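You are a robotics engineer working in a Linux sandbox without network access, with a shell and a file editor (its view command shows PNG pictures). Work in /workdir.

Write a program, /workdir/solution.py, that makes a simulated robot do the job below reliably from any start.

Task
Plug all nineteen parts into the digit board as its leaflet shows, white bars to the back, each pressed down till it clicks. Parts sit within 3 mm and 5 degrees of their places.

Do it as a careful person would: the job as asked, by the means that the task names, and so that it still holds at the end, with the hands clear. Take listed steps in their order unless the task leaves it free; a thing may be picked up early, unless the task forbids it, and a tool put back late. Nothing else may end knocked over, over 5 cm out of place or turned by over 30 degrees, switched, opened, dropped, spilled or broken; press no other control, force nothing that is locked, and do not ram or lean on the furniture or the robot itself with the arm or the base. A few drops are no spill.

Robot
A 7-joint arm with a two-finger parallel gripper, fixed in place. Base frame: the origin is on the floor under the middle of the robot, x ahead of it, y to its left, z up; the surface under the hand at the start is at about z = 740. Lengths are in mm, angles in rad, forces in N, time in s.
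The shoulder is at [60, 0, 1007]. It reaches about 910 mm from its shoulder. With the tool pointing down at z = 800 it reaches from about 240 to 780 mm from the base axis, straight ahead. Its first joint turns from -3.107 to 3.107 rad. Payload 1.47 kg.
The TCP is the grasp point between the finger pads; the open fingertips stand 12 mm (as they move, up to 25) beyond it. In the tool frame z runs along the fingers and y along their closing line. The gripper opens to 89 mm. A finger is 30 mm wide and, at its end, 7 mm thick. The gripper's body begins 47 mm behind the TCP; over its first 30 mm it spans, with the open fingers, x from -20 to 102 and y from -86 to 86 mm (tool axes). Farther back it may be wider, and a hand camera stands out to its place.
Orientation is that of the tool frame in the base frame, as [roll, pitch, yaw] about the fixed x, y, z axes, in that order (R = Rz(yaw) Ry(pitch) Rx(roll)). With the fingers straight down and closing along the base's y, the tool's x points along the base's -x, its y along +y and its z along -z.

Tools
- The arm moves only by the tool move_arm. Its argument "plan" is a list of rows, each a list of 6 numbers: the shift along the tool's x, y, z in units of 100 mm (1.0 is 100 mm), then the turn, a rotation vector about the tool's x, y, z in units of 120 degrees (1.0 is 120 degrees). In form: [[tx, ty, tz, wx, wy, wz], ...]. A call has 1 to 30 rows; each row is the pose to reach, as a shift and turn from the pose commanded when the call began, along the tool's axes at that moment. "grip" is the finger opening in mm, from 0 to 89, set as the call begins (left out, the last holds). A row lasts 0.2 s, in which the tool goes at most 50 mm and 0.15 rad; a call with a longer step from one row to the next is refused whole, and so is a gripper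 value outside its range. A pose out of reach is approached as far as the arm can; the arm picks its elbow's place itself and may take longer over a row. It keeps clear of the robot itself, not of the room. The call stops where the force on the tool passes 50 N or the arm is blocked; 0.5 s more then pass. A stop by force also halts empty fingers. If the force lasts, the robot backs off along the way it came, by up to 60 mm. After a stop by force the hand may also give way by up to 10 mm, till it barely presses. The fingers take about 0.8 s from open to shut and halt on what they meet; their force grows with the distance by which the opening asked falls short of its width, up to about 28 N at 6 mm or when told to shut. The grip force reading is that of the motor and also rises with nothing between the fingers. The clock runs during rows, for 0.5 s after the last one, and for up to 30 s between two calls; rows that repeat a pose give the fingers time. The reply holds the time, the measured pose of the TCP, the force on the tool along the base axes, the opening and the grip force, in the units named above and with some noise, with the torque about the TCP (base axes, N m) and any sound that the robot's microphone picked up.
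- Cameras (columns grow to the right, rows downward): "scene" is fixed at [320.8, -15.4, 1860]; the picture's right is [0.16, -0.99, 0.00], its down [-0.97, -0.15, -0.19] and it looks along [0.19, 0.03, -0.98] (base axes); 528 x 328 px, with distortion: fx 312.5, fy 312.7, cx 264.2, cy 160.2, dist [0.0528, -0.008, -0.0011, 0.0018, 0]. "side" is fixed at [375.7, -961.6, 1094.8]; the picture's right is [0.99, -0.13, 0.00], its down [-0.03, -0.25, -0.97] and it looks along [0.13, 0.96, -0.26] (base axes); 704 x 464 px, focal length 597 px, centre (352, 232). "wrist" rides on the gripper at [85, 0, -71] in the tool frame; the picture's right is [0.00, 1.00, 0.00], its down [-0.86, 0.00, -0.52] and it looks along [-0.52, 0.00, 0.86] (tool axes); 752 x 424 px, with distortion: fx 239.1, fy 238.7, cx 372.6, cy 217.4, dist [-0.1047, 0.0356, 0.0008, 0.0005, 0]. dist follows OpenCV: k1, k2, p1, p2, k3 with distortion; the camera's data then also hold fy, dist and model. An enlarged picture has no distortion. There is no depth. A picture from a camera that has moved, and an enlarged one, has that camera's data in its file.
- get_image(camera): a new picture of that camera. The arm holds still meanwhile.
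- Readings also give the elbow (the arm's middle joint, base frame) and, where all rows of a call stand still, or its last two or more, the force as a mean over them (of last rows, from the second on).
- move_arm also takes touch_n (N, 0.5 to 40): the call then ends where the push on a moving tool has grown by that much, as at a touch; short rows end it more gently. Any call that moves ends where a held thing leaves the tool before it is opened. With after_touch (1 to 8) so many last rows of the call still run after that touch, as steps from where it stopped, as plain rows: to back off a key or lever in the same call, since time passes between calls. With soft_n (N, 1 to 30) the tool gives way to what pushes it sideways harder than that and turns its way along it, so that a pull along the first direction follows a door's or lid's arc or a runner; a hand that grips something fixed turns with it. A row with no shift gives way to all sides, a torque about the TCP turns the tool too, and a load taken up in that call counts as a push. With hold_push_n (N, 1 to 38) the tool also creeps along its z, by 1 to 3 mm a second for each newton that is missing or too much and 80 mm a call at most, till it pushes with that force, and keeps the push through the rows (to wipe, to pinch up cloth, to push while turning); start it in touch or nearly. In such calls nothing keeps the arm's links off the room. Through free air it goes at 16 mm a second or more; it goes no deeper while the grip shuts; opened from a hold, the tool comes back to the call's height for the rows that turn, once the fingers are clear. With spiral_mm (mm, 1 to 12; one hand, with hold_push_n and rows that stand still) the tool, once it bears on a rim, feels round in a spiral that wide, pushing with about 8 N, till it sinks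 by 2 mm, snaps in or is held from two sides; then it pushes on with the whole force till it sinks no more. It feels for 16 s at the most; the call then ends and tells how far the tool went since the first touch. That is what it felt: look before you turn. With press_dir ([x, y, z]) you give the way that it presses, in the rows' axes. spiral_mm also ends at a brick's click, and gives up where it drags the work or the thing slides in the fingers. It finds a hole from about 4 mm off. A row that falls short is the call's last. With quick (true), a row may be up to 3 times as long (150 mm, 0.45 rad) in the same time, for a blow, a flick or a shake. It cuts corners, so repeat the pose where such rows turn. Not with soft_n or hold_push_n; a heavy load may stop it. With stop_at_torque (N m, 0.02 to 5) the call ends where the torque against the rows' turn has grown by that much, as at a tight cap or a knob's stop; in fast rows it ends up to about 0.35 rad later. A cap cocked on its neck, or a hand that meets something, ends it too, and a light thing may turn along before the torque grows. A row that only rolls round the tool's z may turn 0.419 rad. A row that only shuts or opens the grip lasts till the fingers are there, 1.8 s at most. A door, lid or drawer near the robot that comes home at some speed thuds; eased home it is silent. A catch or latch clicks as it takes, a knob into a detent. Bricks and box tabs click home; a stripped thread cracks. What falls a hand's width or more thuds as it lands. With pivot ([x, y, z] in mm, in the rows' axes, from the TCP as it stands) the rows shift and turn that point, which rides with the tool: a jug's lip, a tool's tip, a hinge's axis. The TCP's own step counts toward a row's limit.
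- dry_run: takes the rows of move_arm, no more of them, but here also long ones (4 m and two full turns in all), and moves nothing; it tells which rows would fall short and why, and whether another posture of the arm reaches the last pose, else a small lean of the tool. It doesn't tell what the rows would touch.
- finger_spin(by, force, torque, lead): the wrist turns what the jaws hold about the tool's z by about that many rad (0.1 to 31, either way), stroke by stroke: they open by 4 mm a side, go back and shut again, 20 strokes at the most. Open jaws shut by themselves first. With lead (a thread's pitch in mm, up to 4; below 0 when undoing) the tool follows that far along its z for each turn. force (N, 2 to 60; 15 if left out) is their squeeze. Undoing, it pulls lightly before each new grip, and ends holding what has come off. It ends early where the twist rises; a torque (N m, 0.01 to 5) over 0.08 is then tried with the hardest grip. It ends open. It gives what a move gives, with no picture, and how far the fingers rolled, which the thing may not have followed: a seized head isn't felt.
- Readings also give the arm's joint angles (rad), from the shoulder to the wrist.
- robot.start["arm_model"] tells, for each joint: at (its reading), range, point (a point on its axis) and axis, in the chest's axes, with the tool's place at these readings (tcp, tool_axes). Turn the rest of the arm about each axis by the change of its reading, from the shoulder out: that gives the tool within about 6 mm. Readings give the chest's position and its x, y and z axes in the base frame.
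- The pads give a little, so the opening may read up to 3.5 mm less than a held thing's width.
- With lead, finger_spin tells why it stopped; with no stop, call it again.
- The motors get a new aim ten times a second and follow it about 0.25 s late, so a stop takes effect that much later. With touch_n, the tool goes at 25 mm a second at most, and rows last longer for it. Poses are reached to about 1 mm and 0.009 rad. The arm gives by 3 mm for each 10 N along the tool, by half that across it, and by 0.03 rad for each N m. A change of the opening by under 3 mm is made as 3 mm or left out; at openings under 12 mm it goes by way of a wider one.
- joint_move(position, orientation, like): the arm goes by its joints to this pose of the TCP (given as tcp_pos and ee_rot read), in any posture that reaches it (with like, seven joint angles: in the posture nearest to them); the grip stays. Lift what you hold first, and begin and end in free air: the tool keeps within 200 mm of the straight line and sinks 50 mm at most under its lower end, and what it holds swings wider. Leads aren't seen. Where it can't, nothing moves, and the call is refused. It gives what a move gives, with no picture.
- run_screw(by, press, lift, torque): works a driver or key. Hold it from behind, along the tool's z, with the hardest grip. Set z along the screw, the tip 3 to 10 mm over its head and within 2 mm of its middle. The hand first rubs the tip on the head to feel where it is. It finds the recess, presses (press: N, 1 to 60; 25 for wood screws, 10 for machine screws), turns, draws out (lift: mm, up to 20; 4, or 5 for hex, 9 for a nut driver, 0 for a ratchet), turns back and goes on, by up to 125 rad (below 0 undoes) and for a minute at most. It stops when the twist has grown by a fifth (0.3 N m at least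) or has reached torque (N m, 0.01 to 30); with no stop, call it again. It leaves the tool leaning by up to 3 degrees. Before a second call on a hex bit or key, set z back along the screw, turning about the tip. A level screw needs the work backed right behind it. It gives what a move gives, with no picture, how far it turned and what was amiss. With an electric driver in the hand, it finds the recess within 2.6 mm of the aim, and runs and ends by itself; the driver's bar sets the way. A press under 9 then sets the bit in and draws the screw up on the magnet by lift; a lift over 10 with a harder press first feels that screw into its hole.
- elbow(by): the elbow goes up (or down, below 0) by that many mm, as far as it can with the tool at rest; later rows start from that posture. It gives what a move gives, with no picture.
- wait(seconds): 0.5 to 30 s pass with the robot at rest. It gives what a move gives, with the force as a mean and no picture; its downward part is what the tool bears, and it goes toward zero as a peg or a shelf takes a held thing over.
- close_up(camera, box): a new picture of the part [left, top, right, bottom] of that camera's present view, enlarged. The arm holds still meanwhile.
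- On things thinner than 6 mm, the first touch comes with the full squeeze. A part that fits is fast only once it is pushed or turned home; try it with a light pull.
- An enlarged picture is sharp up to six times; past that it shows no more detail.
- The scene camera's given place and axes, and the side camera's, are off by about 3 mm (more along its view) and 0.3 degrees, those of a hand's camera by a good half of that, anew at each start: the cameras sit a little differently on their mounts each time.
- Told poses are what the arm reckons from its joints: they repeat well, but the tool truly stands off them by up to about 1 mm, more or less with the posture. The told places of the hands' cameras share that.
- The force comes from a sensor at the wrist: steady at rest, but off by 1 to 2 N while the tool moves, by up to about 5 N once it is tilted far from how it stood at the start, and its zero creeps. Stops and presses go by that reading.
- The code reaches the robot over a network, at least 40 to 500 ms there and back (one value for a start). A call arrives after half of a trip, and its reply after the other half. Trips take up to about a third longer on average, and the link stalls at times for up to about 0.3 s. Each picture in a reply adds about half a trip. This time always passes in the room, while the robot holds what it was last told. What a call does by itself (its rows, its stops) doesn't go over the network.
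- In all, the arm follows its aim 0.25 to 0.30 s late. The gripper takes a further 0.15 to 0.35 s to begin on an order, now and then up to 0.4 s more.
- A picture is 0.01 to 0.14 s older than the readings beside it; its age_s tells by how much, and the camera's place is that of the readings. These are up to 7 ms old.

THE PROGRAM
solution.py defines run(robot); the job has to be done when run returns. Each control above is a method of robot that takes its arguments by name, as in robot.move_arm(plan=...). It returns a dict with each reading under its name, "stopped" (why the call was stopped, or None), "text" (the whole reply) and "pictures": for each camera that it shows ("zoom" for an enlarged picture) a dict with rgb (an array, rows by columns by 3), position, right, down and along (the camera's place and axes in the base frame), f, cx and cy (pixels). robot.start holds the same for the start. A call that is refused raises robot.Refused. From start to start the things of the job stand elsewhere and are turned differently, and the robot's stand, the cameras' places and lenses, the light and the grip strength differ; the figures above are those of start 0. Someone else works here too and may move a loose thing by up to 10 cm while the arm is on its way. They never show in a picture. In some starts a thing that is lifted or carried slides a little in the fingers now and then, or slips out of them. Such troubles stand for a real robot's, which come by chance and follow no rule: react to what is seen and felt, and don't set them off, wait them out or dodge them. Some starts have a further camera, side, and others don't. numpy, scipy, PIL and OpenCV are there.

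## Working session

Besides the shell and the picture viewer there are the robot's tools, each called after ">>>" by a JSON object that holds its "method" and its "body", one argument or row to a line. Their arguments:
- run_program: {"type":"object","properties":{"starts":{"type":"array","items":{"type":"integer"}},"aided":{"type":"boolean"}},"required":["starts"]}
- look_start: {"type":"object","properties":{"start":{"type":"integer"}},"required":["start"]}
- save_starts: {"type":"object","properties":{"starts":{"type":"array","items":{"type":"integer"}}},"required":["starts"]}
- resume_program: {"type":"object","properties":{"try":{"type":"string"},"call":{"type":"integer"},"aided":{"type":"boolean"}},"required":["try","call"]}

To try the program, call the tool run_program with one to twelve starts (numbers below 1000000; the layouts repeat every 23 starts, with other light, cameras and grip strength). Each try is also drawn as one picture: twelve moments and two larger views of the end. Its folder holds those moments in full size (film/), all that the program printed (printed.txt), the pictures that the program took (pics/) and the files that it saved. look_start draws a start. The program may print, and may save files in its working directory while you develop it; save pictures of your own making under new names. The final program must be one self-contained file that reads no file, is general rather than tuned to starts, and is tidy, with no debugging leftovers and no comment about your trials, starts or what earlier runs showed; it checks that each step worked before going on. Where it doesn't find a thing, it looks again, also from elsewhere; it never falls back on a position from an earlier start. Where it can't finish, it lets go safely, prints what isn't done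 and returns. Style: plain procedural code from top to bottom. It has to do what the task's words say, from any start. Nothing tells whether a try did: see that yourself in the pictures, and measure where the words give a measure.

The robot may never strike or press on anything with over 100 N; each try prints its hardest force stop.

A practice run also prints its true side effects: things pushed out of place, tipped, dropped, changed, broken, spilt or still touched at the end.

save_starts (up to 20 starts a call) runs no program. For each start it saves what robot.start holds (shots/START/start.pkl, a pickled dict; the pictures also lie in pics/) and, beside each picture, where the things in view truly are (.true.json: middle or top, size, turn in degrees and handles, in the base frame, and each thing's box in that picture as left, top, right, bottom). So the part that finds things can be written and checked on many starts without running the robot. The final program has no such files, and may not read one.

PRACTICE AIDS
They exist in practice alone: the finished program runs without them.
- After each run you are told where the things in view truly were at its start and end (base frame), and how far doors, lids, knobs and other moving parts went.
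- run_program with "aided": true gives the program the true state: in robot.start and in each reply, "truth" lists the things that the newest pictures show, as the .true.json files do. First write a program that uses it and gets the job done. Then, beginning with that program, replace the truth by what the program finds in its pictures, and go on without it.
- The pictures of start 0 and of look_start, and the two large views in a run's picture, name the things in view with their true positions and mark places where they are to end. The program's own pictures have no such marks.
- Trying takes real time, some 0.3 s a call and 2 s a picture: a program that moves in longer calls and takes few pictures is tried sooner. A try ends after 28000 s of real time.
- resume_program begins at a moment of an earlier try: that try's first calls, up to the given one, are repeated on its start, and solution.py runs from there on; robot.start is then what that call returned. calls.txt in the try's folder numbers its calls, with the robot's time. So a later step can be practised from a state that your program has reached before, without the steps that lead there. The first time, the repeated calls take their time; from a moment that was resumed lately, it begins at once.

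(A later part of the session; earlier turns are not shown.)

```bash
cd /workdir; cat src/40_arm.py src/50_board.py
```

```text
# ---------------------------------------------------------------- the arm

def learn_arm(robot):
    start, model = robot.start, robot.start["arm_model"]
    chest = pose(squared_up(start["chest axes"]), start["chest position"])
    arm.robot, arm.at, arm.held, arm.asked = robot, np.array(model["at"]), None, start["width"]
    arm.low, arm.high = np.transpose(model["range"]) + [[0.15], [-0.15]]
    arm.points, arm.axes = carry(chest, model["point"]), unit(np.array(model["axis"]) @ chest[:3, :3].T)
    arm.tool = chest @ pose(squared_up(model["tool_axes"]), model["tcp"])
    arm.wrist = carry(np.linalg.inv(arm.tool), arm.points[5])
    note(start)
    arm.aim, arm.lens = arm.pose, start["pictures"]["wrist"]
    arm.camera_offset, arm.camera_error = np.zeros(3), np.eye(4)
    arm.camera = np.linalg.inv(arm.pose) @ make_view(arm.lens).told


def note(reply):
    arm.pose = pose(Rotation.from_euler("xyz", reply["ee_rot"]).as_matrix(), reply["tcp_pos"])
    arm.angles, arm.width = np.array(reply["joint angles"]), reply["width"]


def command(control, target, **arguments):
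    """Runs one move, keeps track of the commanded pose, and notices a part that has left the fingers."""
    try:
        reply = control(**arguments)
    except arm.robot.Refused as refusal:
        raise Refusal(f"a move was refused: {refusal}") from None
    note(reply)
    if not reply["stopped"] and "hold_push_n" not in arguments and length(arm.pose[:3, 3] - target[:3, 3]) > 1.5:
        note(arm.robot.wait(seconds=1))
    arm.aim = arm.pose if reply["stopped"] or length(arm.pose[:3, 3] - target[:3, 3]) > 1.5 else target
    if arm.held and arm.width < arm.held.least - 5:
        arm.held, bench.stale = None, bench.stale or over_board(arm.pose[:3, 3], 50)
        raise Setback("the part slipped")
    return reply


def chain(angles):
    """For a stack of postures: the tool's poses, and a point on each joint's axis with its direction."""
    frames, points, axes = pose(position=np.zeros((len(angles), 3))), [], []
    for point, axis, change in zip(arm.points, arm.axes, (angles - arm.at).T):
        points.append(carry(frames, point))
        axes.append(frames[:, :3, :3] @ axis)
        frames = nudged(frames, np.outer(change, [0, 0, 0, *axis]), point)
    return frames @ arm.tool, np.stack(points, 1), np.stack(axes, 1)


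def from_stand(points):
    return length(points[..., :2] - arm.points[0, :2])


def stretch_of(tools):
    """About how far the wrist, which sits to the side of the tool's axis, must be from the shoulder for these poses."""
    shoulder = carry(np.linalg.inv(tools), arm.points[1])
    return np.hypot(length(shoulder[..., :2]) - length(arm.wrist[:2]), shoulder[..., 2] - arm.wrist[2])


def solve_angles(targets, angles):
    """Postures near the given ones that reach the targets with the elbow up, and their strain (infinite if none)."""
    angles, freedom = np.array(angles, float), np.array([1, 1, 0.03, 1, 1, 1, 1])
    reached, active = np.zeros(len(angles), bool), np.arange(len(angles))
    for _ in range(25):
        frames, points, axes = chain(angles[active])
        twist = Rotation.from_matrix(targets[active, :3, :3] @ np.swapaxes(frames[:, :3, :3], 1, 2)).as_rotvec()
        errors = np.hstack([(targets[active, :3, 3] - frames[:, :3, 3]) / 300, twist])
        rates = np.concatenate([np.cross(axes, frames[:, None, :3, 3] - points) / 300, axes], 2)
        weighted = rates * freedom[:, None]
        steps = weighted @ np.linalg.solve(np.swapaxes(rates, 1, 2) @ weighted + 2e-4 * np.eye(6), errors[..., None])
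        steps = steps[..., 0] * 0.5 / np.maximum(abs(steps).max(1), 0.5)
        angles[active] = np.clip(angles[active] + steps, arm.low, arm.high)
        reached[active] = abs(errors).max(1) < 1e-3
        active = active[~reached[active]]
        if not len(active):
            break
    frames, points, _ = chain(angles)
    stretch, room = length(points[:, 5] - arm.points[1]), np.minimum(angles - arm.low, arm.high - angles)
    leeway = np.minimum(from_stand(carry(frames, hand_skin(50, 300))).min(1), stretch - 60)
    strain = (0.2 * abs(angles[:, 4]) + 2 * abs(angles[:, 2]) + 3 * np.maximum(0.25 - room, 0).sum(1)
              + np.maximum(stretch - 600, 0) / 30 + np.maximum(215 - leeway, 0) / 25)
    possible = reached & (leeway > 160) & (stretch < FULL_STRETCH) & (points[:, 5, 2] > bench.table + 95)
    return angles, np.where(possible, strain, np.inf)


def postures(targets):
    """The most comfortable posture for each target, and its strain."""
    seeds = np.array([[0, 0, 0, 1.2, roll, bend, 0] for roll, bend in ((0, 1.2), (0, -0.8), (1.5, 1.0), (-1.5, 1.0))])
    goals, angles = np.repeat(targets, len(seeds), 0), np.tile(seeds, (len(targets), 1))
    wrists = carry(goals, (0, 0, arm.wrist[2])) - arm.points[1]
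    angles[:, 0] = np.arctan2(wrists[:, 1], wrists[:, 0])
    left = np.swapaxes(chain(angles)[0], 1, 2)[:, :3, :3] @ goals[:, :3, :3]
    angles[:, 6] = np.arctan2(left[:, 1, 0] - left[:, 0, 1], left[:, 0, 0] + left[:, 1, 1])
    angles, strain = solve_angles(goals, np.clip(angles, arm.low, arm.high))
    best = np.arange(len(targets)) * len(seeds) + strain.reshape(len(targets), -1).argmin(1)
    return angles[best], strain[best]


@lru_cache(None)
def hand_skin(width, spacing):
    return skin(hand_boxes(width), spacing)


@lru_cache(None)
def finger_skin(width, spacing):
    return skin(finger_boxes(width), spacing)


def moving_points():
    """Points all over the hand and what it holds, in the tool's frame."""
    width = round(arm.width)
    held = [carry(arm.held.frame, part_skin(arm.held.kind))] if arm.held else []
    return np.vstack([hand_skin(width, 30), finger_skin(width, 30)] + held)


def raised(tools, points):
    """The poses straight above at which these points of the tool are high enough for a swing."""
    lift = np.maximum(bench.table + SWING_HEIGHT - carry(tools, points)[..., 2].min(-1), 0)
    return shifted(tools, lift[..., None] * UP)


def reaching(tools, points):
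    """Postures above some poses from which the arm can glide down to them, and the strain of that."""
    angles, strain = postures(raised(tools, points))
    below, strain_below = solve_angles(tools, angles)
    return angles, np.maximum(strain, strain_below) + 3 * np.maximum(abs(below - angles).max(1) - 0.5, 0)


def follow(path, **options):
    """Takes the tool through some poses, one to a row; tells whether a touch ended that."""
    ways = np.linalg.inv(arm.aim) @ path
    rows = np.hstack([ways[:, :3, 3] / 100, np.degrees(Rotation.from_matrix(ways[:, :3, :3]).as_rotvec()) / 120])
    stopped = command(arm.robot.move_arm, path[-1], plan=rows.tolist(), **options)["stopped"]
    if (stopped and "touch_n" not in options) or (not stopped and length(arm.pose[:3, 3] - path[-1, :3, 3]) > 8):
        raise Setback("the hand didn't get where it was sent")
    return bool(stopped)


def glide(target, pace=40.0, **options):
    """A straight move of the tool, pace mm to a row; tells whether a touch ended it."""
    way = np.linalg.inv(arm.aim) @ target
    step = np.r_[way[:3, 3], Rotation.from_matrix(way[:3, :3]).as_rotvec()]
    count = int(min(30, 1 + max(length(step[:3]) / pace, length(step[3:]) / 0.1)))
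    return follow(nudged(arm.aim, np.outer(np.arange(1, count + 1) / count, step)), **options)


def set_grip(width):
    if abs(width - arm.asked) > 1:
        arm.asked = float(np.clip(width, 0, 89))
        command(arm.robot.move_arm, arm.aim, plan=[[0.0] * 6], grip=arm.asked)


def rise(pace=40.0):
    target = raised(arm.aim, moving_points())
    if target[2, 3] > arm.aim[2, 3] + 1:
        glide(target, pace)


def route_to(goal):
    """The postures through which the joints reach a goal with the hand clear of everything."""
    count, points = 400, moving_points()
    spread = np.linspace(0, 1, count)[:, None] * (0.3, 0.5, 0, 0.7, 0.7, 0.7, 0.5)
    vias = np.clip((arm.angles + goal) / 2 + dice.normal(size=(count, 7)) * spread, arm.low, arm.high)
    shares = np.linspace(0, 1, 10)[:, None]
    paths = np.stack([arm.angles + shares * (vias - arm.angles)[:, None], vias[:, None] + shares * (goal - vias)[:, None]], 1)
    tools = chain(paths.reshape(-1, 7))[0].reshape(count, 2, -1, 4, 4)
    places = tools[..., :3, 3]

    def permitted(legs):
        straight = legs[..., :1, :] + np.linspace(0, 1, legs.shape[-2])[:, None] * (legs[..., -1:, :] - legs[..., :1, :])
        sag = np.minimum(legs[..., 0, 2], legs[..., -1, 2]) - legs[..., 2].min(-1)
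        return (sag < 40) & (length(legs - straight).max(-1) < 170)

    costs = length(np.diff(places, axis=2)).sum((1, 2)) + 3 * places[..., 2].max((1, 2)) + 100 * length(vias - vias[0])
    costs += 2000 * ~permitted(places).all(1) - 400 * (np.arange(count) == 0)
    for index in np.argsort(costs):
        swept = carry(tools[index].reshape(-1, 4, 4), points)
        room = np.min([swept[..., 2] - bench.table - PASSING_HEIGHT, distance_to(swept, bench.leaflets) - 20,
                       from_stand(swept) - 160], (0, 2))
        if room.min() > min(0, room[0] - 2, room[-1] - 2):
            return [goal] if index == 0 and permitted(places[0].reshape(-1, 3)) else [vias[index], goal]
    raise Setback("no clear way was found")


def trace(target, angles):
    """Follows the way of a joint move in rows, which may fold the arm further."""
    tools = chain(np.linspace(arm.angles, angles, 300))[0]
    steps = np.maximum(length(np.diff(tools[:, :3, 3], axis=0)) / 36, angle_between(tools[1:], tools[:-1]) / 6.5)
    path = np.concatenate([tools[1:][np.diff(np.floor(np.cumsum(steps)), prepend=0) > 0], target[None]])
    for first in range(0, len(path), 20):
        follow(path[first:first + 20])


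def swing(target, angles):
    """Moves by the joints to a pose in free air."""
    for posture in route_to(angles):
        tool = target if posture is angles else chain(posture[None])[0][0]
        place, orientation = tool[:3, 3].tolist(), Rotation.from_matrix(tool[:3, :3]).as_euler("xyz").tolist()
        try:
            if command(arm.robot.joint_move, tool, position=place, orientation=orientation, like=posture.tolist())["stopped"]:
                raise Setback("a swing was stopped")
        except Refusal:
            trace(tool, posture)


def travel(target, angles=None):
    """Goes up, swings over by the joints, and glides down to the target."""
    rise()
    if angles is None:
        angles, strain = (result[0] for result in reaching(target[None], moving_points()))
        if not np.isfinite(strain):
            raise Setback("a pose is out of reach")
    above = raised(target, moving_points())
    angles = solve_angles(above[None], angles[None])[0][0]
    if length(arm.aim[:3, 3] - above[:3, 3]) + angle_between(arm.aim, above) > 0.1:
        swing(above, angles)
    if above[2, 3] > target[2, 3] + 0.01:
        glide(target, 25)


# ---------------------------------------------------------------- looking

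def photograph(point, half_width):
    """An enlarged picture from the hand's camera round a point; half_width is in pixels of the plain picture."""
    lens = arm.lens
    local = carry(np.linalg.inv(arm.pose @ arm.camera), point)
    flat = np.clip(local[:2] / max(local[2], 1), -1.3, 1.3)
    bulge = 1 + lens["dist"][0] * (flat @ flat) + lens["dist"][1] * (flat @ flat) ** 2
    size = np.array(np.shape(lens["rgb"])[1::-1])
    half = half_width * size / size[0]
    middle = np.clip(flat * bulge * lens["f"] + (lens["cx"], lens["cy"]), half, size - half)
    corners = [int(value) for value in (*(middle - half), *(middle + half))]
    picture = arm.robot.close_up(camera="wrist", box=corners)["pictures"]["zoom"]
    return make_view(picture, finger_boxes(arm.width, arm.pose))


def viewpoints(point, distance, yaws=(0, -50, 50)):
    """Reachable tool poses with a point well inside the picture: poses, postures, ways to the camera, and strain."""
    bearing = np.degrees(np.arctan2(*(point - arm.points[0])[1::-1]))
    slants = [(0, 0)] + list(product((16, 34), range(0, 360, 45)))
    sights = np.array([turn("z", heading) @ turn("y", slant) @ UP for slant, heading in slants])
    rotations = np.array([turn("z", bearing + yaw) @ turn("y", -tilt) @ DOWN for yaw in yaws for tilt in range(-15, 56, 10)])
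    sights, rotations = np.repeat(sights, len(rotations), 0), np.tile(rotations, (len(sights), 1, 1))
    tools = pose(rotations, point + distance * sights - rotations @ arm.camera[:3, 3])
    local = carry(np.linalg.inv(tools @ arm.camera), point)
    off_centre = length((local[:, :2] / local[:, 2:] + (0, 0.38)) * (0.5, 1))
    placed = carry(tools, moving_points())
    usable = (off_centre < 0.2) & (placed[..., 2].min(1) > bench.table + SWING_HEIGHT)
    usable[usable] = distance_to(placed[usable], bench.leaflets).min(1) > 25
    if not usable.any():
        raise Setback("there is nowhere to look from")
    angles, strain = postures(tools[usable])
    return tools[usable], angles, sights[usable], strain + 2 * off_centre[usable]


def look(point, distance, half_width, costs, yaws=(0, -50, 50)):
    """A picture of a point from the viewpoint that a function of the way to the camera and the posture likes best."""
    tools, angles, sights, strain = viewpoints(point, distance, yaws)
    costs = costs(sights) + 0.3 * strain + 0.1 * length(angles - arm.angles)
    for index in np.argsort(costs)[:3]:
        if np.isfinite(costs[index]):
            try:
                travel(tools[index], angles[index])
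                return [photograph(point, half_width)]
            except Setback as setback:
                print(f"Trying another viewpoint: {setback}.")
    return []


def from_above(sights):
    return 3 * length(sights - UP)


# ---------------------------------------------------------------- the board and the calibration

def dark_spots(view, height, radius=2.1):
    """Pixels in the middle of dark round spots that could be holes in a level surface."""
    size = radius * view.focal / np.linalg.norm(on_level(view, view.centre, height) - view.frame[:3, 3])
    light = view.rgb.max(2)
    disc = cv2.getStructuringElement(cv2.MORPH_ELLIPSE, (2 * int(2.2 * size) + 5,) * 2)
    ground = cv2.morphologyEx(cv2.GaussianBlur(light, (0, 0), 1), cv2.MORPH_CLOSE, disc)
    dark = cv2.GaussianBlur(light, (0, 0), 0.7) < 0.42 * ground
    _, _, stats, middles = cv2.connectedComponentsWithStats(dark.astype(np.uint8))
    width, tall, area = stats[:, 2:].T
    round_ones = (np.maximum(width, tall) < 1.7 * np.minimum(width, tall)) & (area > 0.6 * width * tall)
    return middles[round_ones & (area > 0.8 * size ** 2) & (area < 7 * size ** 2) & in_picture(view, middles, 2 * size)]


def match_pattern(spots, pattern, yaws, tolerance=4.0):
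    """The level pose that lays most of the pattern on the spots, and how many that are."""
    best, tree = (np.eye(4), 0), cKDTree(spots)
    for yaw in yaws:
        turned = pattern @ turn("z", yaw).T
        offsets = (spots[:, None] - turned[::1 + len(pattern) // 6]).reshape(-1, 3)
        distances = tree.query(offsets[:, None] + turned, distance_upper_bound=tolerance)[0]
        counts = np.maximum(1 - (distances / tolerance) ** 4, 0).sum(1)
        if counts.max() > best[1]:
            best = pose(turn("z", yaw), offsets[counts.argmax()]), counts.max()
    return best


def socket_sightings(view, board, tolerance):
    """The sockets that a view shows, and their pixels."""
    pixels = dark_spots(view, board[2, 3])
    distances, nearest = cKDTree(carry(board, SOCKETS)).query(on_level(view, pixels, board[2, 3]))
    return SOCKETS[nearest[distances < tolerance]], pixels[distances < tolerance]


def camera_offset(views):
    """How far the camera's told places are shifted in the base frame against the tool's readings."""
    rows = [np.hstack([view.tool[:3, :3], np.eye(3)]) for view in views] + [np.eye(3, 6, 3) * [[0.1], [0.1], [0.7]]]
    gaps = [view.told[:3, 3] - view.tool[:3, 3] for view in views] + [np.zeros(3)]
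    return np.linalg.lstsq(np.vstack(rows), np.concatenate(gaps), rcond=None)[0][3:]


def calibrate(views, board):
    """Fits the board's pose and the camera's error to the sockets seen from all sides."""
    def placed(values):
        arm.camera_error = nudged(np.eye(4), values[:6])
        for view in views:
            view.frame = corrected(view.told)
        return nudged(board, [*values[6:9], 0, 0, values[9]])

    def misses(values):
        frame = placed(values)
        errors = [(project(view, carry(frame, sockets)) - pixels).ravel() for view, (sockets, pixels) in zip(views, seen)]
        return np.concatenate(errors + [values[:3] / 2, values[3:6] / 0.004])

    values = np.zeros(10)
    for tolerance in (5.0, 2.0):
        frame = placed(values)
        seen = [socket_sightings(view, frame, tolerance) for view in views]
        values = least_squares(misses, values, loss="soft_l1", f_scale=0.5, x_scale="jac").x
    bench.board = placed(values)
    bench.table = bench.board[2, 3] - BOARD_HEIGHT


def paper_white(views):
    """The colour of the board's paper, against which all colours are judged."""
    points = carry(bench.board, [(x, y, 0) for x in range(-100, 101, 5) for y in range(-155, 156, 5)])
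    colours = np.vstack([sample(view.rgb, project(view, points))[in_picture(view, project(view, points))] for view in views])
    colours = colours[colours.max(1) < 248]
    white = np.median(colours[colours.sum(1) > np.percentile(colours.sum(1), 40)], 0)
    return white * 140 / white[1]


def find_board():
    """Looks over the table till the sockets' pattern shows, then measures it from several sides; gives those views."""
    views, height = [], bench.table + BOARD_HEIGHT
    for x, y in product((580, 430, 700), (50, -200, 300)):
        for view in look(np.array([x, y, height]), 330, 215, from_above, (0,)):
            spots = on_level(view, dark_spots(view, height), height)
            board, count = match_pattern(spots, SOCKETS, np.arange(-40, 40.1, 1.0)) if len(spots) > 20 else (None, 0)
            if count > 22:
                views = [view]
        if views:
            break
    else:
        return []
    for yaw, sight in ((0, (0, 0, 1)), (80, (0, 0.3, 0.95)), (-80, (0, -0.3, 0.95)), (0, (-0.5, 0, 0.85)), (0, (0.4, 0, 0.9))):
        views += look(board[:3, 3], 250, 215, lambda sights: 5 * length(sights - sight), (yaw,))
    arm.camera_offset = camera_offset(views)
    calibrate(views, shifted(board, -arm.camera_offset))
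    bench.white = paper_white(views)
    return views
```

```bash
cd /workdir; cat src/55_survey.py src/60_plan.py
```

```text
# ---------------------------------------------------------------- the things on the table

def find_racks(views):
    """The two wooden racks, which lie loose on either side of the board."""
    racks = []
    for side in (-1, 1):
        steps = [(x, side * y, -BOARD_HEIGHT, 0, 0, yaw) for x, y, yaw in
                 product(range(-90, 101, 24), range(230, 370, 20), np.radians(range(-24, 25, 8)))]
        poses = nudged(bench.board, steps)
        near = facing(views, poses[:, :3, 3].mean(0), fixed_boxes()[1:2], size=200, most=4)
        if near:
            frame = best_covers("rack", poses, near, np.array([6, 6, 0, 0, 0, 0.03]), keep=4)[0]
            frame = refine("rack", frame, near, (9, 9, 0.01, 1e-4, 1e-4, 0.1), (10, 8, 5, 3, 2, 1.5))
            racks += [frame] * int(agreement("rack", frame, near)[0] > 0.4)
    return racks


def find_leaflets(views):
    """The leaflets behind the board, found by the bright edge on which each stands; they lean back."""
    xs, ys = np.arange(150.0, 270, 2), np.arange(-560.0, 700, 4)
    points = carry(bench.board, np.stack(np.meshgrid(xs, ys, -BOARD_HEIGHT, indexing="ij"), -1)[:, :, 0])
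    steps = np.full((len(views),) + points.shape[:2], np.nan)
    for step, view in zip(steps, views):
        pixels = project(view, points)
        light = np.where(in_picture(view, pixels), sample(log_colour(view), pixels).min(-1), np.nan)
        step[2:-2] = (light[4:] - light[:-4]) * ndimage.maximum_filter1d(sample(colour_map(view, "paper"), pixels), 3, 0)[4:]
    rise = np.nansum(steps, 0) / np.maximum(np.isfinite(steps).sum(0), 1)
    rise = ndimage.maximum_filter1d(rise, 3, 0)
    runs, count = ndimage.label(ndimage.binary_closing(ndimage.median_filter(rise, (1, 15)) > 0.2, np.ones((1, 17))))
    leaflets = []
    for label in range(1, count + 1):
        rows, columns = np.nonzero(runs == label)
        spot = carry(bench.board, (xs[rows].mean() + 10, ys[columns].mean(), -BOARD_HEIGHT))
        if np.ptp(ys[columns]) > 150 and distance_to(spot, leaflets) > 5:
            slope, foot = np.polyfit(ys[columns], xs[rows], 1)
            frame = bench.board @ pose(turn("z", -np.degrees(slope)) @ turn("y", 22), (foot - 1, 0, -BOARD_HEIGHT))
            leaflets.append(box(frame, (0, ys[columns].min() - 6, -20), (120, ys[columns].max() + 6, 320)))
    return leaflets


def find_clutter(views, low, high):
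    """Boxes round whatever else lies on the table."""
    axes = np.arange(low[0], high[0], 3.0), np.arange(low[1], high[1], 3.0), bench.table + 7
    points = np.stack(np.meshgrid(*axes, indexing="ij"), -1)[:, :, 0]
    known = fixed_boxes()[1:] + [solid for part in bench.parts for solid in part_boxes(part.kind, part.frame)]
    shares, _ = vote(views, points, ["thing"], known)
    blobs, count = ndimage.label(ndimage.binary_opening((shares[0] > 0.7) & (distance_to(points, known) > 4), np.ones((3, 3))))
    boxes = []
    for label in range(1, count + 1):
        middle, size, yaw = cv2.minAreaRect(points[blobs == label][:, :2].astype(np.float32))
        half = np.array(size) / 2 + 3
        if half.max() < 160:
            boxes.append(box(pose(turn("z", yaw), (*middle, bench.table)), (*-half, -20), (*half, 18)))
    return boxes


def survey(board_views=()):
    """Looks over the whole bench and lists what is there; with earlier views of the bare board, it calibrates anew."""
    set_grip(89)
    views, jitter = [], dice.uniform(-30, 30, 2)
    for x, ys in ((-260, (-270, 0, 270)), (-110, (380, 125, -125, -380)), (40, (-270, 0, 270)), (180, (380, 125, -125, -380))):
        for y in ys:
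            views += look(carry(bench.board, (x + jitter[0], y + jitter[1], -BOARD_HEIGHT)), 340, 215, from_above, (0, -25, 25))
        if not bench.leaflets and x > 0:
            bench.leaflets = find_leaflets(views)
    if board_views:
        calibrate(board_views + views, bench.board)
    read_survey(views)


def read_survey(views):
    low, high = bench.board[:2, 3] - (400, 520), bench.board[:2, 3] + (340, 520)
    bench.leaflets, bench.racks = find_leaflets(views), []
    bench.racks = find_racks(views)
    bench.parts = find_parts(views, low, high, kinds_left(), [part for part in bench.parts if part.quality > LIKELY], [])
    bench.clutter, bench.stale = find_clutter(views, low, high), False


def inspect(part):
    """Measures a part and its neighbours from close by, from two to four sides; gives it anew, or None if it isn't there."""
    set_grip(89)
    point, distance = part.middle, 230 if is_large(part.kind) else 200
    solids = boxes_near(point, fixed_boxes()[1:] + loose_boxes(part), 150)
    samples = point + np.array(list(product((-9, 0, 9), (-9, 0, 9), (-2, 5))))
    views, failures = [], part.failures

    def costs(sights):
        blocked = np.array([hidden(samples, point + distance * sight, solids).mean() for sight in sights])
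        if not views:
            return 3 * blocked + from_above(sights)
        apart = length(sights[:, None] - [unit(view.frame[:3, 3] - point) for view in views]).min(1)
        return 3 * blocked + 5 * np.maximum(0.55 - apart, 0) + dice.uniform(0, 0.2, len(sights))

    for _ in range(4):
        views += look(point, distance, 160 if is_large(part.kind) else 130, costs)
        if len(views) > 1:
            part = read_close_ups(part, point, views)
            if part is None or part.quality > SURE:
                break
    if len(views) < 2:
        failures.append(np.eye(4))
        raise Setback("the part can't be seen from two sides")
    if part:
        part.failures = failures
    return part


def read_close_ups(part, point, views):
    """Brings the list of parts up to date round the point that the views aim at; gives the best one of a part's kind."""
    shown = [old for old in bench.parts if old is part or (length(old.middle - point) < 55 and len(showing(views, old.middle)) > 1)]
    others = [old for old in bench.parts if not any(old is one for one in shown)]
    kinds = [part.kind] + [kind for kind in kinds_left() if kind not in (part.kind, "black")]
    guesses = [part] + [old for old in shown if old is not part and old.quality > LIKELY]
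    found = find_parts(views, point[:2] - 60, point[:2] + 60, kinds, guesses, [old for old in others if old.quality > LIKELY])
    for new, old in product(found, shown):
        if length(new.middle - old.middle) < 15:
            new.failures = old.failures
    bench.parts = found + [old for old in others if all(length(old.middle - new.middle) > 15 for new in found)]
    bench.clutter = [solid for solid in bench.clutter if all(distance_to(new.middle, [solid]) > 4 for new in found)]
    return max((new for new in found if new.kind == part.kind and length(new.middle - point) < 40), default=None,
               key=lambda new: new.quality - length(new.middle - point) / 100)


def kinds_left():
    plugged = [kind for kind, _ in bench.plugged]
    wanted = [place[0] for place in PLACES]
    return [kind for kind in dict.fromkeys(wanted) if wanted.count(kind) > plugged.count(kind)]


# ---------------------------------------------------------------- choosing a grasp

@lru_cache(64)
def grasp_table(kind, closing):
    """A part's width along a closing direction, and poses of the tool in its frame with turn numbers, costs and overhangs.

    The pads lie flat on the body's sides, or else pinch its corners and pins. The overhang is how far above
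    its seat the part is when the fingers just clear the board.
    """
    flat = closing in SIDES
    points = box_faces(*part_boxes(kind)[0][1:], 2.0, inset=True)[0] if flat else skin(part_boxes(kind), 2.0)
    depths = points @ closing
    sides = points[depths > depths.max() - 0.7], points[depths < depths.min() + 0.7]
    width, middle = round(np.ptp(depths)), (sides[0].mean(0) + sides[1].mean(0)) / 2
    offsets = np.array([(side, 0, depth) for side in np.arange(-12, 12.1, 1.5) for depth in range(-10, 11)])
    offsets *= 2.5 if is_large(kind) and flat else 1
    offsets = offsets[offsets[:, 2] < 14]
    first, rows = unit(np.cross(closing, np.eye(3)[np.argmin(np.abs(closing))])), []
    for number, along in enumerate(Rotation.from_rotvec(np.outer(np.radians(range(0, 360, 5)), closing)).apply(first)):
        rotation = np.column_stack([np.cross(closing, along), closing, along])
        bearings = [(side - middle) @ rotation - offsets[:, None] for side in sides[:2 - flat]]
        margins = [np.minimum(15 - abs(local[..., 0]), 15.5 - abs(local[..., 2] + 15.5)) for local in bearings]
        if flat:
            covered = margins[0] > 1
            area, need = 4.0 * covered.sum(1), 110 if is_large(kind) else 48
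            lever = length(covered @ ((sides[0] - middle) @ rotation)[:, ::2] / np.maximum(covered.sum(1), 1)[:, None])
            costs, usable = 2.3 * need / np.maximum(area, 1) + 0.03 * lever + 0.4 * closing[0], area >= need
        else:
            least = np.min([margin.max(1) for margin in margins], 0)
            costs = 6.5 + 5 / np.maximum(least, 1) - sum((margin > 1).mean(1) for margin in margins)
            usable = least > 2
        tools = pose(rotation, middle + (offsets - finger_tip(width) * UP) @ rotation.T)
        overhang = np.maximum(1.5 - carry(tools, finger_skin(width, 50))[..., 2].min(1), 0) if flat else 99 + 0 * costs
        rows.append([column[usable] for column in (tools, np.full(len(costs), number), costs, overhang)])
    return [width] + [np.concatenate(column) for column in zip(*rows)]


@lru_cache(None)
def closing_points(width, gap):
    """Points on the ends of the fingers, open and shut."""
    reach = finger_tip(width) - finger_tip(width + 2 * gap)
    opened, shut = finger_skin(width + 2 * gap, 7.5) + max(reach, 0) * UP, finger_skin(width, 7.5)
    points = np.vstack([opened, shut[(shut[:, 2] > finger_tip(width) - 1) | (abs(shut[:, 1]) < width / 2 + 1)]])
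    return points[points[:, 2] > finger_tip(width) - 30]


def crowding(tools, points, margin, fixed, loose):
    """The cost of coming close to things with these points of the tool: infinite for fixed ones, high for loose ones."""
    placed = carry(tools, points)
    hard = distance_to(placed, fixed, margin + 2).min(1) - margin
    soft = distance_to(placed, loose, margin + 2).min(1) - margin
    return (np.where(hard < 0, np.inf, 0.35 * (2 - hard) ** 2) + 0.5 * (2 - np.maximum(soft, 0)) + (soft < 0) * (14 - soft))


def hand_cost(tools, width, loose):
    """The cost of the hand's body being at each pose, with the postures from which it comes down there."""
    costs = crowding(tools, hand_skin(width, 13), 4.0, fixed_boxes(16), loose + bench.leaflets)
    clear, angles = np.isfinite(costs), np.zeros((len(tools), 7))
    if clear.any():
        angles[clear], strain = reaching(tools[clear], np.vstack([finger_skin(width, 50), 45 * UP]))
        costs[clear] += strain
    return costs, angles


def approach(tools):
    """The way up from a grasp that keeps the part between the fingers."""
    closing = tools[..., :3, 1]
    return unit(UP - closing * closing[..., 2:])


def possible_grasps(part, gap, others, closings=SIDES):
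    """The grasps that fit round a part where it lies among other loose things, the best of each direction."""
    fixed, loose = (boxes_near(part.middle, boxes, 90) for boxes in (fixed_boxes(5), others))
    grasps = []
    for closing in closings:
        width, tools, turns, costs, overhang = grasp_table(part.kind, closing)
        tools = part.frame @ tools
        usable = (tools[:, 2, 2] < -np.cos(np.radians(66))) & (stretch_of(tools) < FULL_STRETCH - 1)
        usable[usable] = carry(tools[usable], finger_skin(width, 50))[..., 2].min(1) > bench.table
        if not usable.any():
            continue
        tools, turns, costs, overhang = (column[usable] for column in (tools, turns, costs, overhang))
        costs = costs + crowding(tools, closing_points(width, gap), 0.6, fixed, loose) + 1 + tools[:, 2, 2]
        linkage = distance_to(carry(tools, skin(hand_boxes(width + 2 * gap)[:2], 40)), bench.leaflets, 5).min(1)
        order = np.argsort(costs + 0.12 * np.minimum(overhang, 8.5) + np.maximum(stretch_of(tools) - 630, 0) / 15 - linkage / 2)
        best = order[np.unique((2 * turns + (overhang > 8.5))[order], return_index=True)[1]]
        best = np.repeat(best[np.isfinite(costs[best])], 2)
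        if not len(best):
            continue
        both = tools[best] @ pose(turn("z", 180 * np.arange(len(best))))
        above = shifted(both, 14 * approach(both))
        extra, angles = hand_cost(both, width + 2 * gap, others)
        extra += 0.3 * crowding(above, closing_points(width, gap), 0.6, fixed, loose)
        extra += sum(5.0 * (angle_between(both, failed) < 22) for failed in part.failures)
        least = width if closing in SIDES else min(KINDS[part.kind][0])
        grasps += [SimpleNamespace(tool=tool, angles=posture, cost=cost, width=width, least=least, opening=width + 2 * gap,
                                   held=np.linalg.inv(tool) @ part.frame, pluggable=short <= 8.5, overhang=short)
                   for tool, posture, cost, short in zip(both, angles, costs[best] + extra, overhang[best]) if np.isfinite(cost)]
    return grasps


def pinches(part):
    """The best grasps by the corners or pins, in any level direction; they only serve to take a part to a better place."""
    ways = turn("z", np.arange(0, 180, 7.5)) @ bench.board[:3, 0] @ part.frame[:3, :3]
    grasps = possible_grasps(part, 4.0, loose_boxes(part), [(0, 0, 1)] + [tuple(way) for way in ways])
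    return sorted(grasps, key=lambda grasp: grasp.cost)[:50]


def free_spots(part):
    """Three places on the table in front of the board with the most room round them."""
    spots = carry(bench.board, [(x, y, 8 - BOARD_HEIGHT) for x in range(-245, -160, 15) for y in range(-300, 301, 15)])
    spots = spots[abs(spots[:, 1]) < 330]
    costs = 0.03 * length(spots - part.middle) - distance_to(spots, fixed_boxes()[1:] + loose_boxes(part), 75)
    chosen = []
    for _ in range(3):
        chosen.append(spots[costs.argmin()] - 8 * UP)
        costs = costs + 40 * (length(spots - chosen[-1]) < 70)
    return chosen


def resting_goals(part, seats=()):
    """Poses on the free table for a part, priced by how well it can be plugged in once it has settled there."""
    if is_large(part.kind):
        rests = [(turn("z", yaw), 0) for yaw in range(0, 360, 45)]
        rests += [(turn("y", 90) @ turn("z", roll), 4) for roll in range(0, 360, 90)]
    else:
        rests = [(turn("y", 90) @ turn("z", roll), 4 * (roll % 180 > 0)) for roll in (0, 180, 48, -48, 132, -132)]
        rests += [(turn("y", 45) @ turn("z", roll), 4) for roll in (0, 180)]
    goals, loose = [], loose_boxes(part)
    for spot, heading in product(free_spots(part), (65, 90, 115, -65, -90, -115)):
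        facing_way = turn("z", np.degrees(np.arctan2(*(spot - arm.points[0])[1::-1])) + heading)
        turned = pose([facing_way @ rotation for rotation, _ in rests])
        points = carry(turned, part_skin(part.kind))
        frames = shifted(turned, spot - np.column_stack([points[..., :2].mean(1), points[..., 2].min(1)]))
        later = 3 + 0.1 * (40 - distance_to(spot + facing_way @ (140, 0, 25), fixed_boxes()[1:] + loose, 40))
        if seats and not is_large(part.kind):
            move = best_move(part, possible_grasps(new_part(part.kind, frames[0], SURE), 4.5, loose), seats)
            later = min(move.cost, 15) if move else 15
        price = 2.5 + later + len(part.failures) + 0.05 * (60 - distance_to(spot + 8 * UP, loose, 60))
        goals += [(frame, price + extra + dice.uniform(0, max(len(part.failures) - 1, 0.01))) for frame, (_, extra) in zip(frames, rests)]
    return goals


def seats_of(kind, seat):
    return [seat] if is_large(kind) else [seat, seat @ pose(turn("z", 180))]


def releasing(goals, held, width):
    """The tool's poses that bring a held part to its goals, lifted till the fingers clear the surface; and the lifts."""
    tools = goals @ np.linalg.inv(held)
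    surface = np.where(distance_to(goals[:, :3, 3], fixed_boxes()[1:2]) < 1, bench.board[2, 3], bench.table)
    lifts = np.maximum(surface + 1.5 - carry(tools, closing_points(width, 5))[..., 2].min(1), 0)
    return shifted(tools, lifts[:, None] * UP), lifts


def release_cost(tools, width, loose):
    fingers = np.vstack([finger_skin(width, 7.5), finger_skin(width + 10, 7.5)])
    return crowding(tools, fingers, 0.6, fixed_boxes()[2:], loose) + hand_cost(tools, width + 10, loose)[0]


def best_move(part, grasps, goals):
    """The cheapest pair of a grasp and a goal, or None; goals without a price are seats."""
    frames, prices = (np.array(column) for column in zip(*goals))
    options = []
    for grasp in grasps:
        tools, lifts = releasing(frames, grasp.held, grasp.width)
        slant = np.degrees(np.arccos(unit(carry(np.linalg.inv(grasp.held), arm.camera[:3, 3]))[2]))
        awkward = 0.6 * (1 + tools[:, 2, 2]) + 0.05 * max(0, slant - 40) if is_large(part.kind) else 0.1 * max(0, slant - 40)
        costs = grasp.cost + prices + 0.12 * lifts + (prices == 0) * (awkward + 0.03 * max(0, 16 - slant))
        usable = (tools[:, 2, 2] < -np.cos(np.radians(63))) & np.where(prices == 0, grasp.pluggable, lifts < 14)
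        options += [(costs[k], grasp, k, tools[k]) for k in np.flatnonzero(usable)]
    options.sort(key=lambda option: option[0])
    best = None
    for first in range(0, min(len(options), 600), 40):
        batch = options[first:first + 40]
        if best and batch[0][0] > best.cost - 0.5:
            break
        for width in {grasp.width for _, grasp, _, _ in batch}:
            alike = [option for option in batch if option[1].width == width]
            extras = release_cost(np.array([option[3] for option in alike]), width, loose_boxes(part))
            for (cost, grasp, k, _), extra in zip(alike, extras):
                if cost + extra < (best.cost if best else np.inf):
                    best = SimpleNamespace(cost=cost + extra, grasp=grasp, goal=frames[k], plugs=prices[k] == 0)
    return best


def plan_move(part, seats):
    """The best grasp for a part and where to take it: to one of the seats, or else to the free table."""
    grasps = possible_grasps(part, 4.5, loose_boxes(part))
    if min((grasp.cost for grasp in grasps), default=99) > 6:
        grasps += possible_grasps(part, 2.5, loose_boxes(part)) + pinches(part)
    seats = [(seat, 0) for seat in seats]
    move = best_move(part, grasps, seats) if seats else None
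    if grasps and (move is None or move.cost > 5.5):
        move = best_move(part, grasps, seats + resting_goals(part, seats))
    return move


def fingertip_poses(part):
    """Poses of the tool with the shut fingertips on top of a part, their postures and costs; the best first."""
    leans = np.array([turn("z", heading) @ turn("y", lean) @ turn("z", roll) @ DOWN for heading in range(0, 360, 15)
                      for lean in (0, 12, 25, 38, 50, 60) for roll in range(0, 360 if lean else 1, 90)])
    tips = carry(pose(leans), finger_skin(0, 7.5))
    lowest = tips[..., 2:] < tips[..., 2:].min(1, keepdims=True) + 0.2
    surface = carry(part.frame, part_skin(part.kind))
    top = surface[surface[:, 2] > surface[:, 2].max() - 2].mean(0)
    tools = pose(leans, top - (tips * lowest).sum(1) / lowest.sum(1))
    costs, angles = hand_cost(tools, 0, loose_boxes(part))
    costs += crowding(tools, finger_skin(0, 7.5), 1.0, fixed_boxes(), loose_boxes(part)) + 6 * (1 + tools[:, 2, 2])
    costs += sum(3.0 * (angle_between(tools, failed) < 22) for failed in part.failures)
    return [(tools[k], angles[k], costs[k]) for k in np.argsort(costs)[:12] if np.isfinite(costs[k])]


def plan_drag(part):
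    """How to draw a part that is hard to grasp into the open, under the fingertips; None if there is no way."""
    fixed, loose, pressings = fixed_boxes(), loose_boxes(part), fingertip_poses(part)
    surface, shares = carry(part.frame, part_skin(part.kind)), np.linspace(0, 1, 13)[1:, None]
    sides = surface[surface[:, 2] > surface[:, 2].min() + 2.5]
    ways = np.array([turn("z", heading) @ (reach, 0, 0) for reach in (25, 45, 70, 100, 140) for heading in range(0, 360, 10)])
    swept = sides + (ways[:, None] * shares)[:, :, None]
    rubbing = np.maximum(min(distance_to(sides, fixed).min(), 2) - distance_to(swept, fixed, 2).min((1, 2)), 0)
    costs = (length(ways) / 25 + 2 * rubbing ** 2 + 4 * (distance_to(swept, loose, 2).min((1, 2)) < 0)
             + 6 * (distance_to(surface + ways[:, None], fixed).min(1) > 3) + dice.uniform(0, 0.5 * len(part.failures), len(ways))
             - distance_to(swept[:, -1], fixed[1:] + loose, 25).min(1) / 6 + from_stand(part.middle + ways) / 50)
    costs[rubbing >= 2] = np.inf
    best, shortlist = None, (np.argsort(costs.reshape(5, 36))[:, :3] + 36 * np.arange(5)[:, None]).ravel()
    for index in shortlist[np.isfinite(costs[shortlist])] if pressings else ():
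        tools = np.array([shifted(tool, ways[index] * shares[2::3]) for tool, _, _ in pressings]).reshape(-1, 4, 4)
        clear = hand_cost(tools, 0, [])[0] + crowding(tools, finger_skin(0, 7.5), 1.0, fixed, [])
        totals = costs[index] + clear.reshape(len(pressings), -1).max(1) + [cost for _, _, cost in pressings]
        moved = new_part(part.kind, shifted(part.frame, ways[index]), part.quality)
        progress = from_stand(part.middle) - from_stand(moved.middle)
        grasps = possible_grasps(moved, 4.5, loose, SIDES + ((0, 0, 1),))
        cost = totals.min() + min([20 - min(progress, 70) / 10] + [grasp.cost for grasp in grasps])
        if cost < (best.cost if best else np.inf):
            tool, angles, _ = pressings[totals.argmin()]
            best = SimpleNamespace(cost=cost, tool=tool, angles=angles, way=ways[index])
    return best
```

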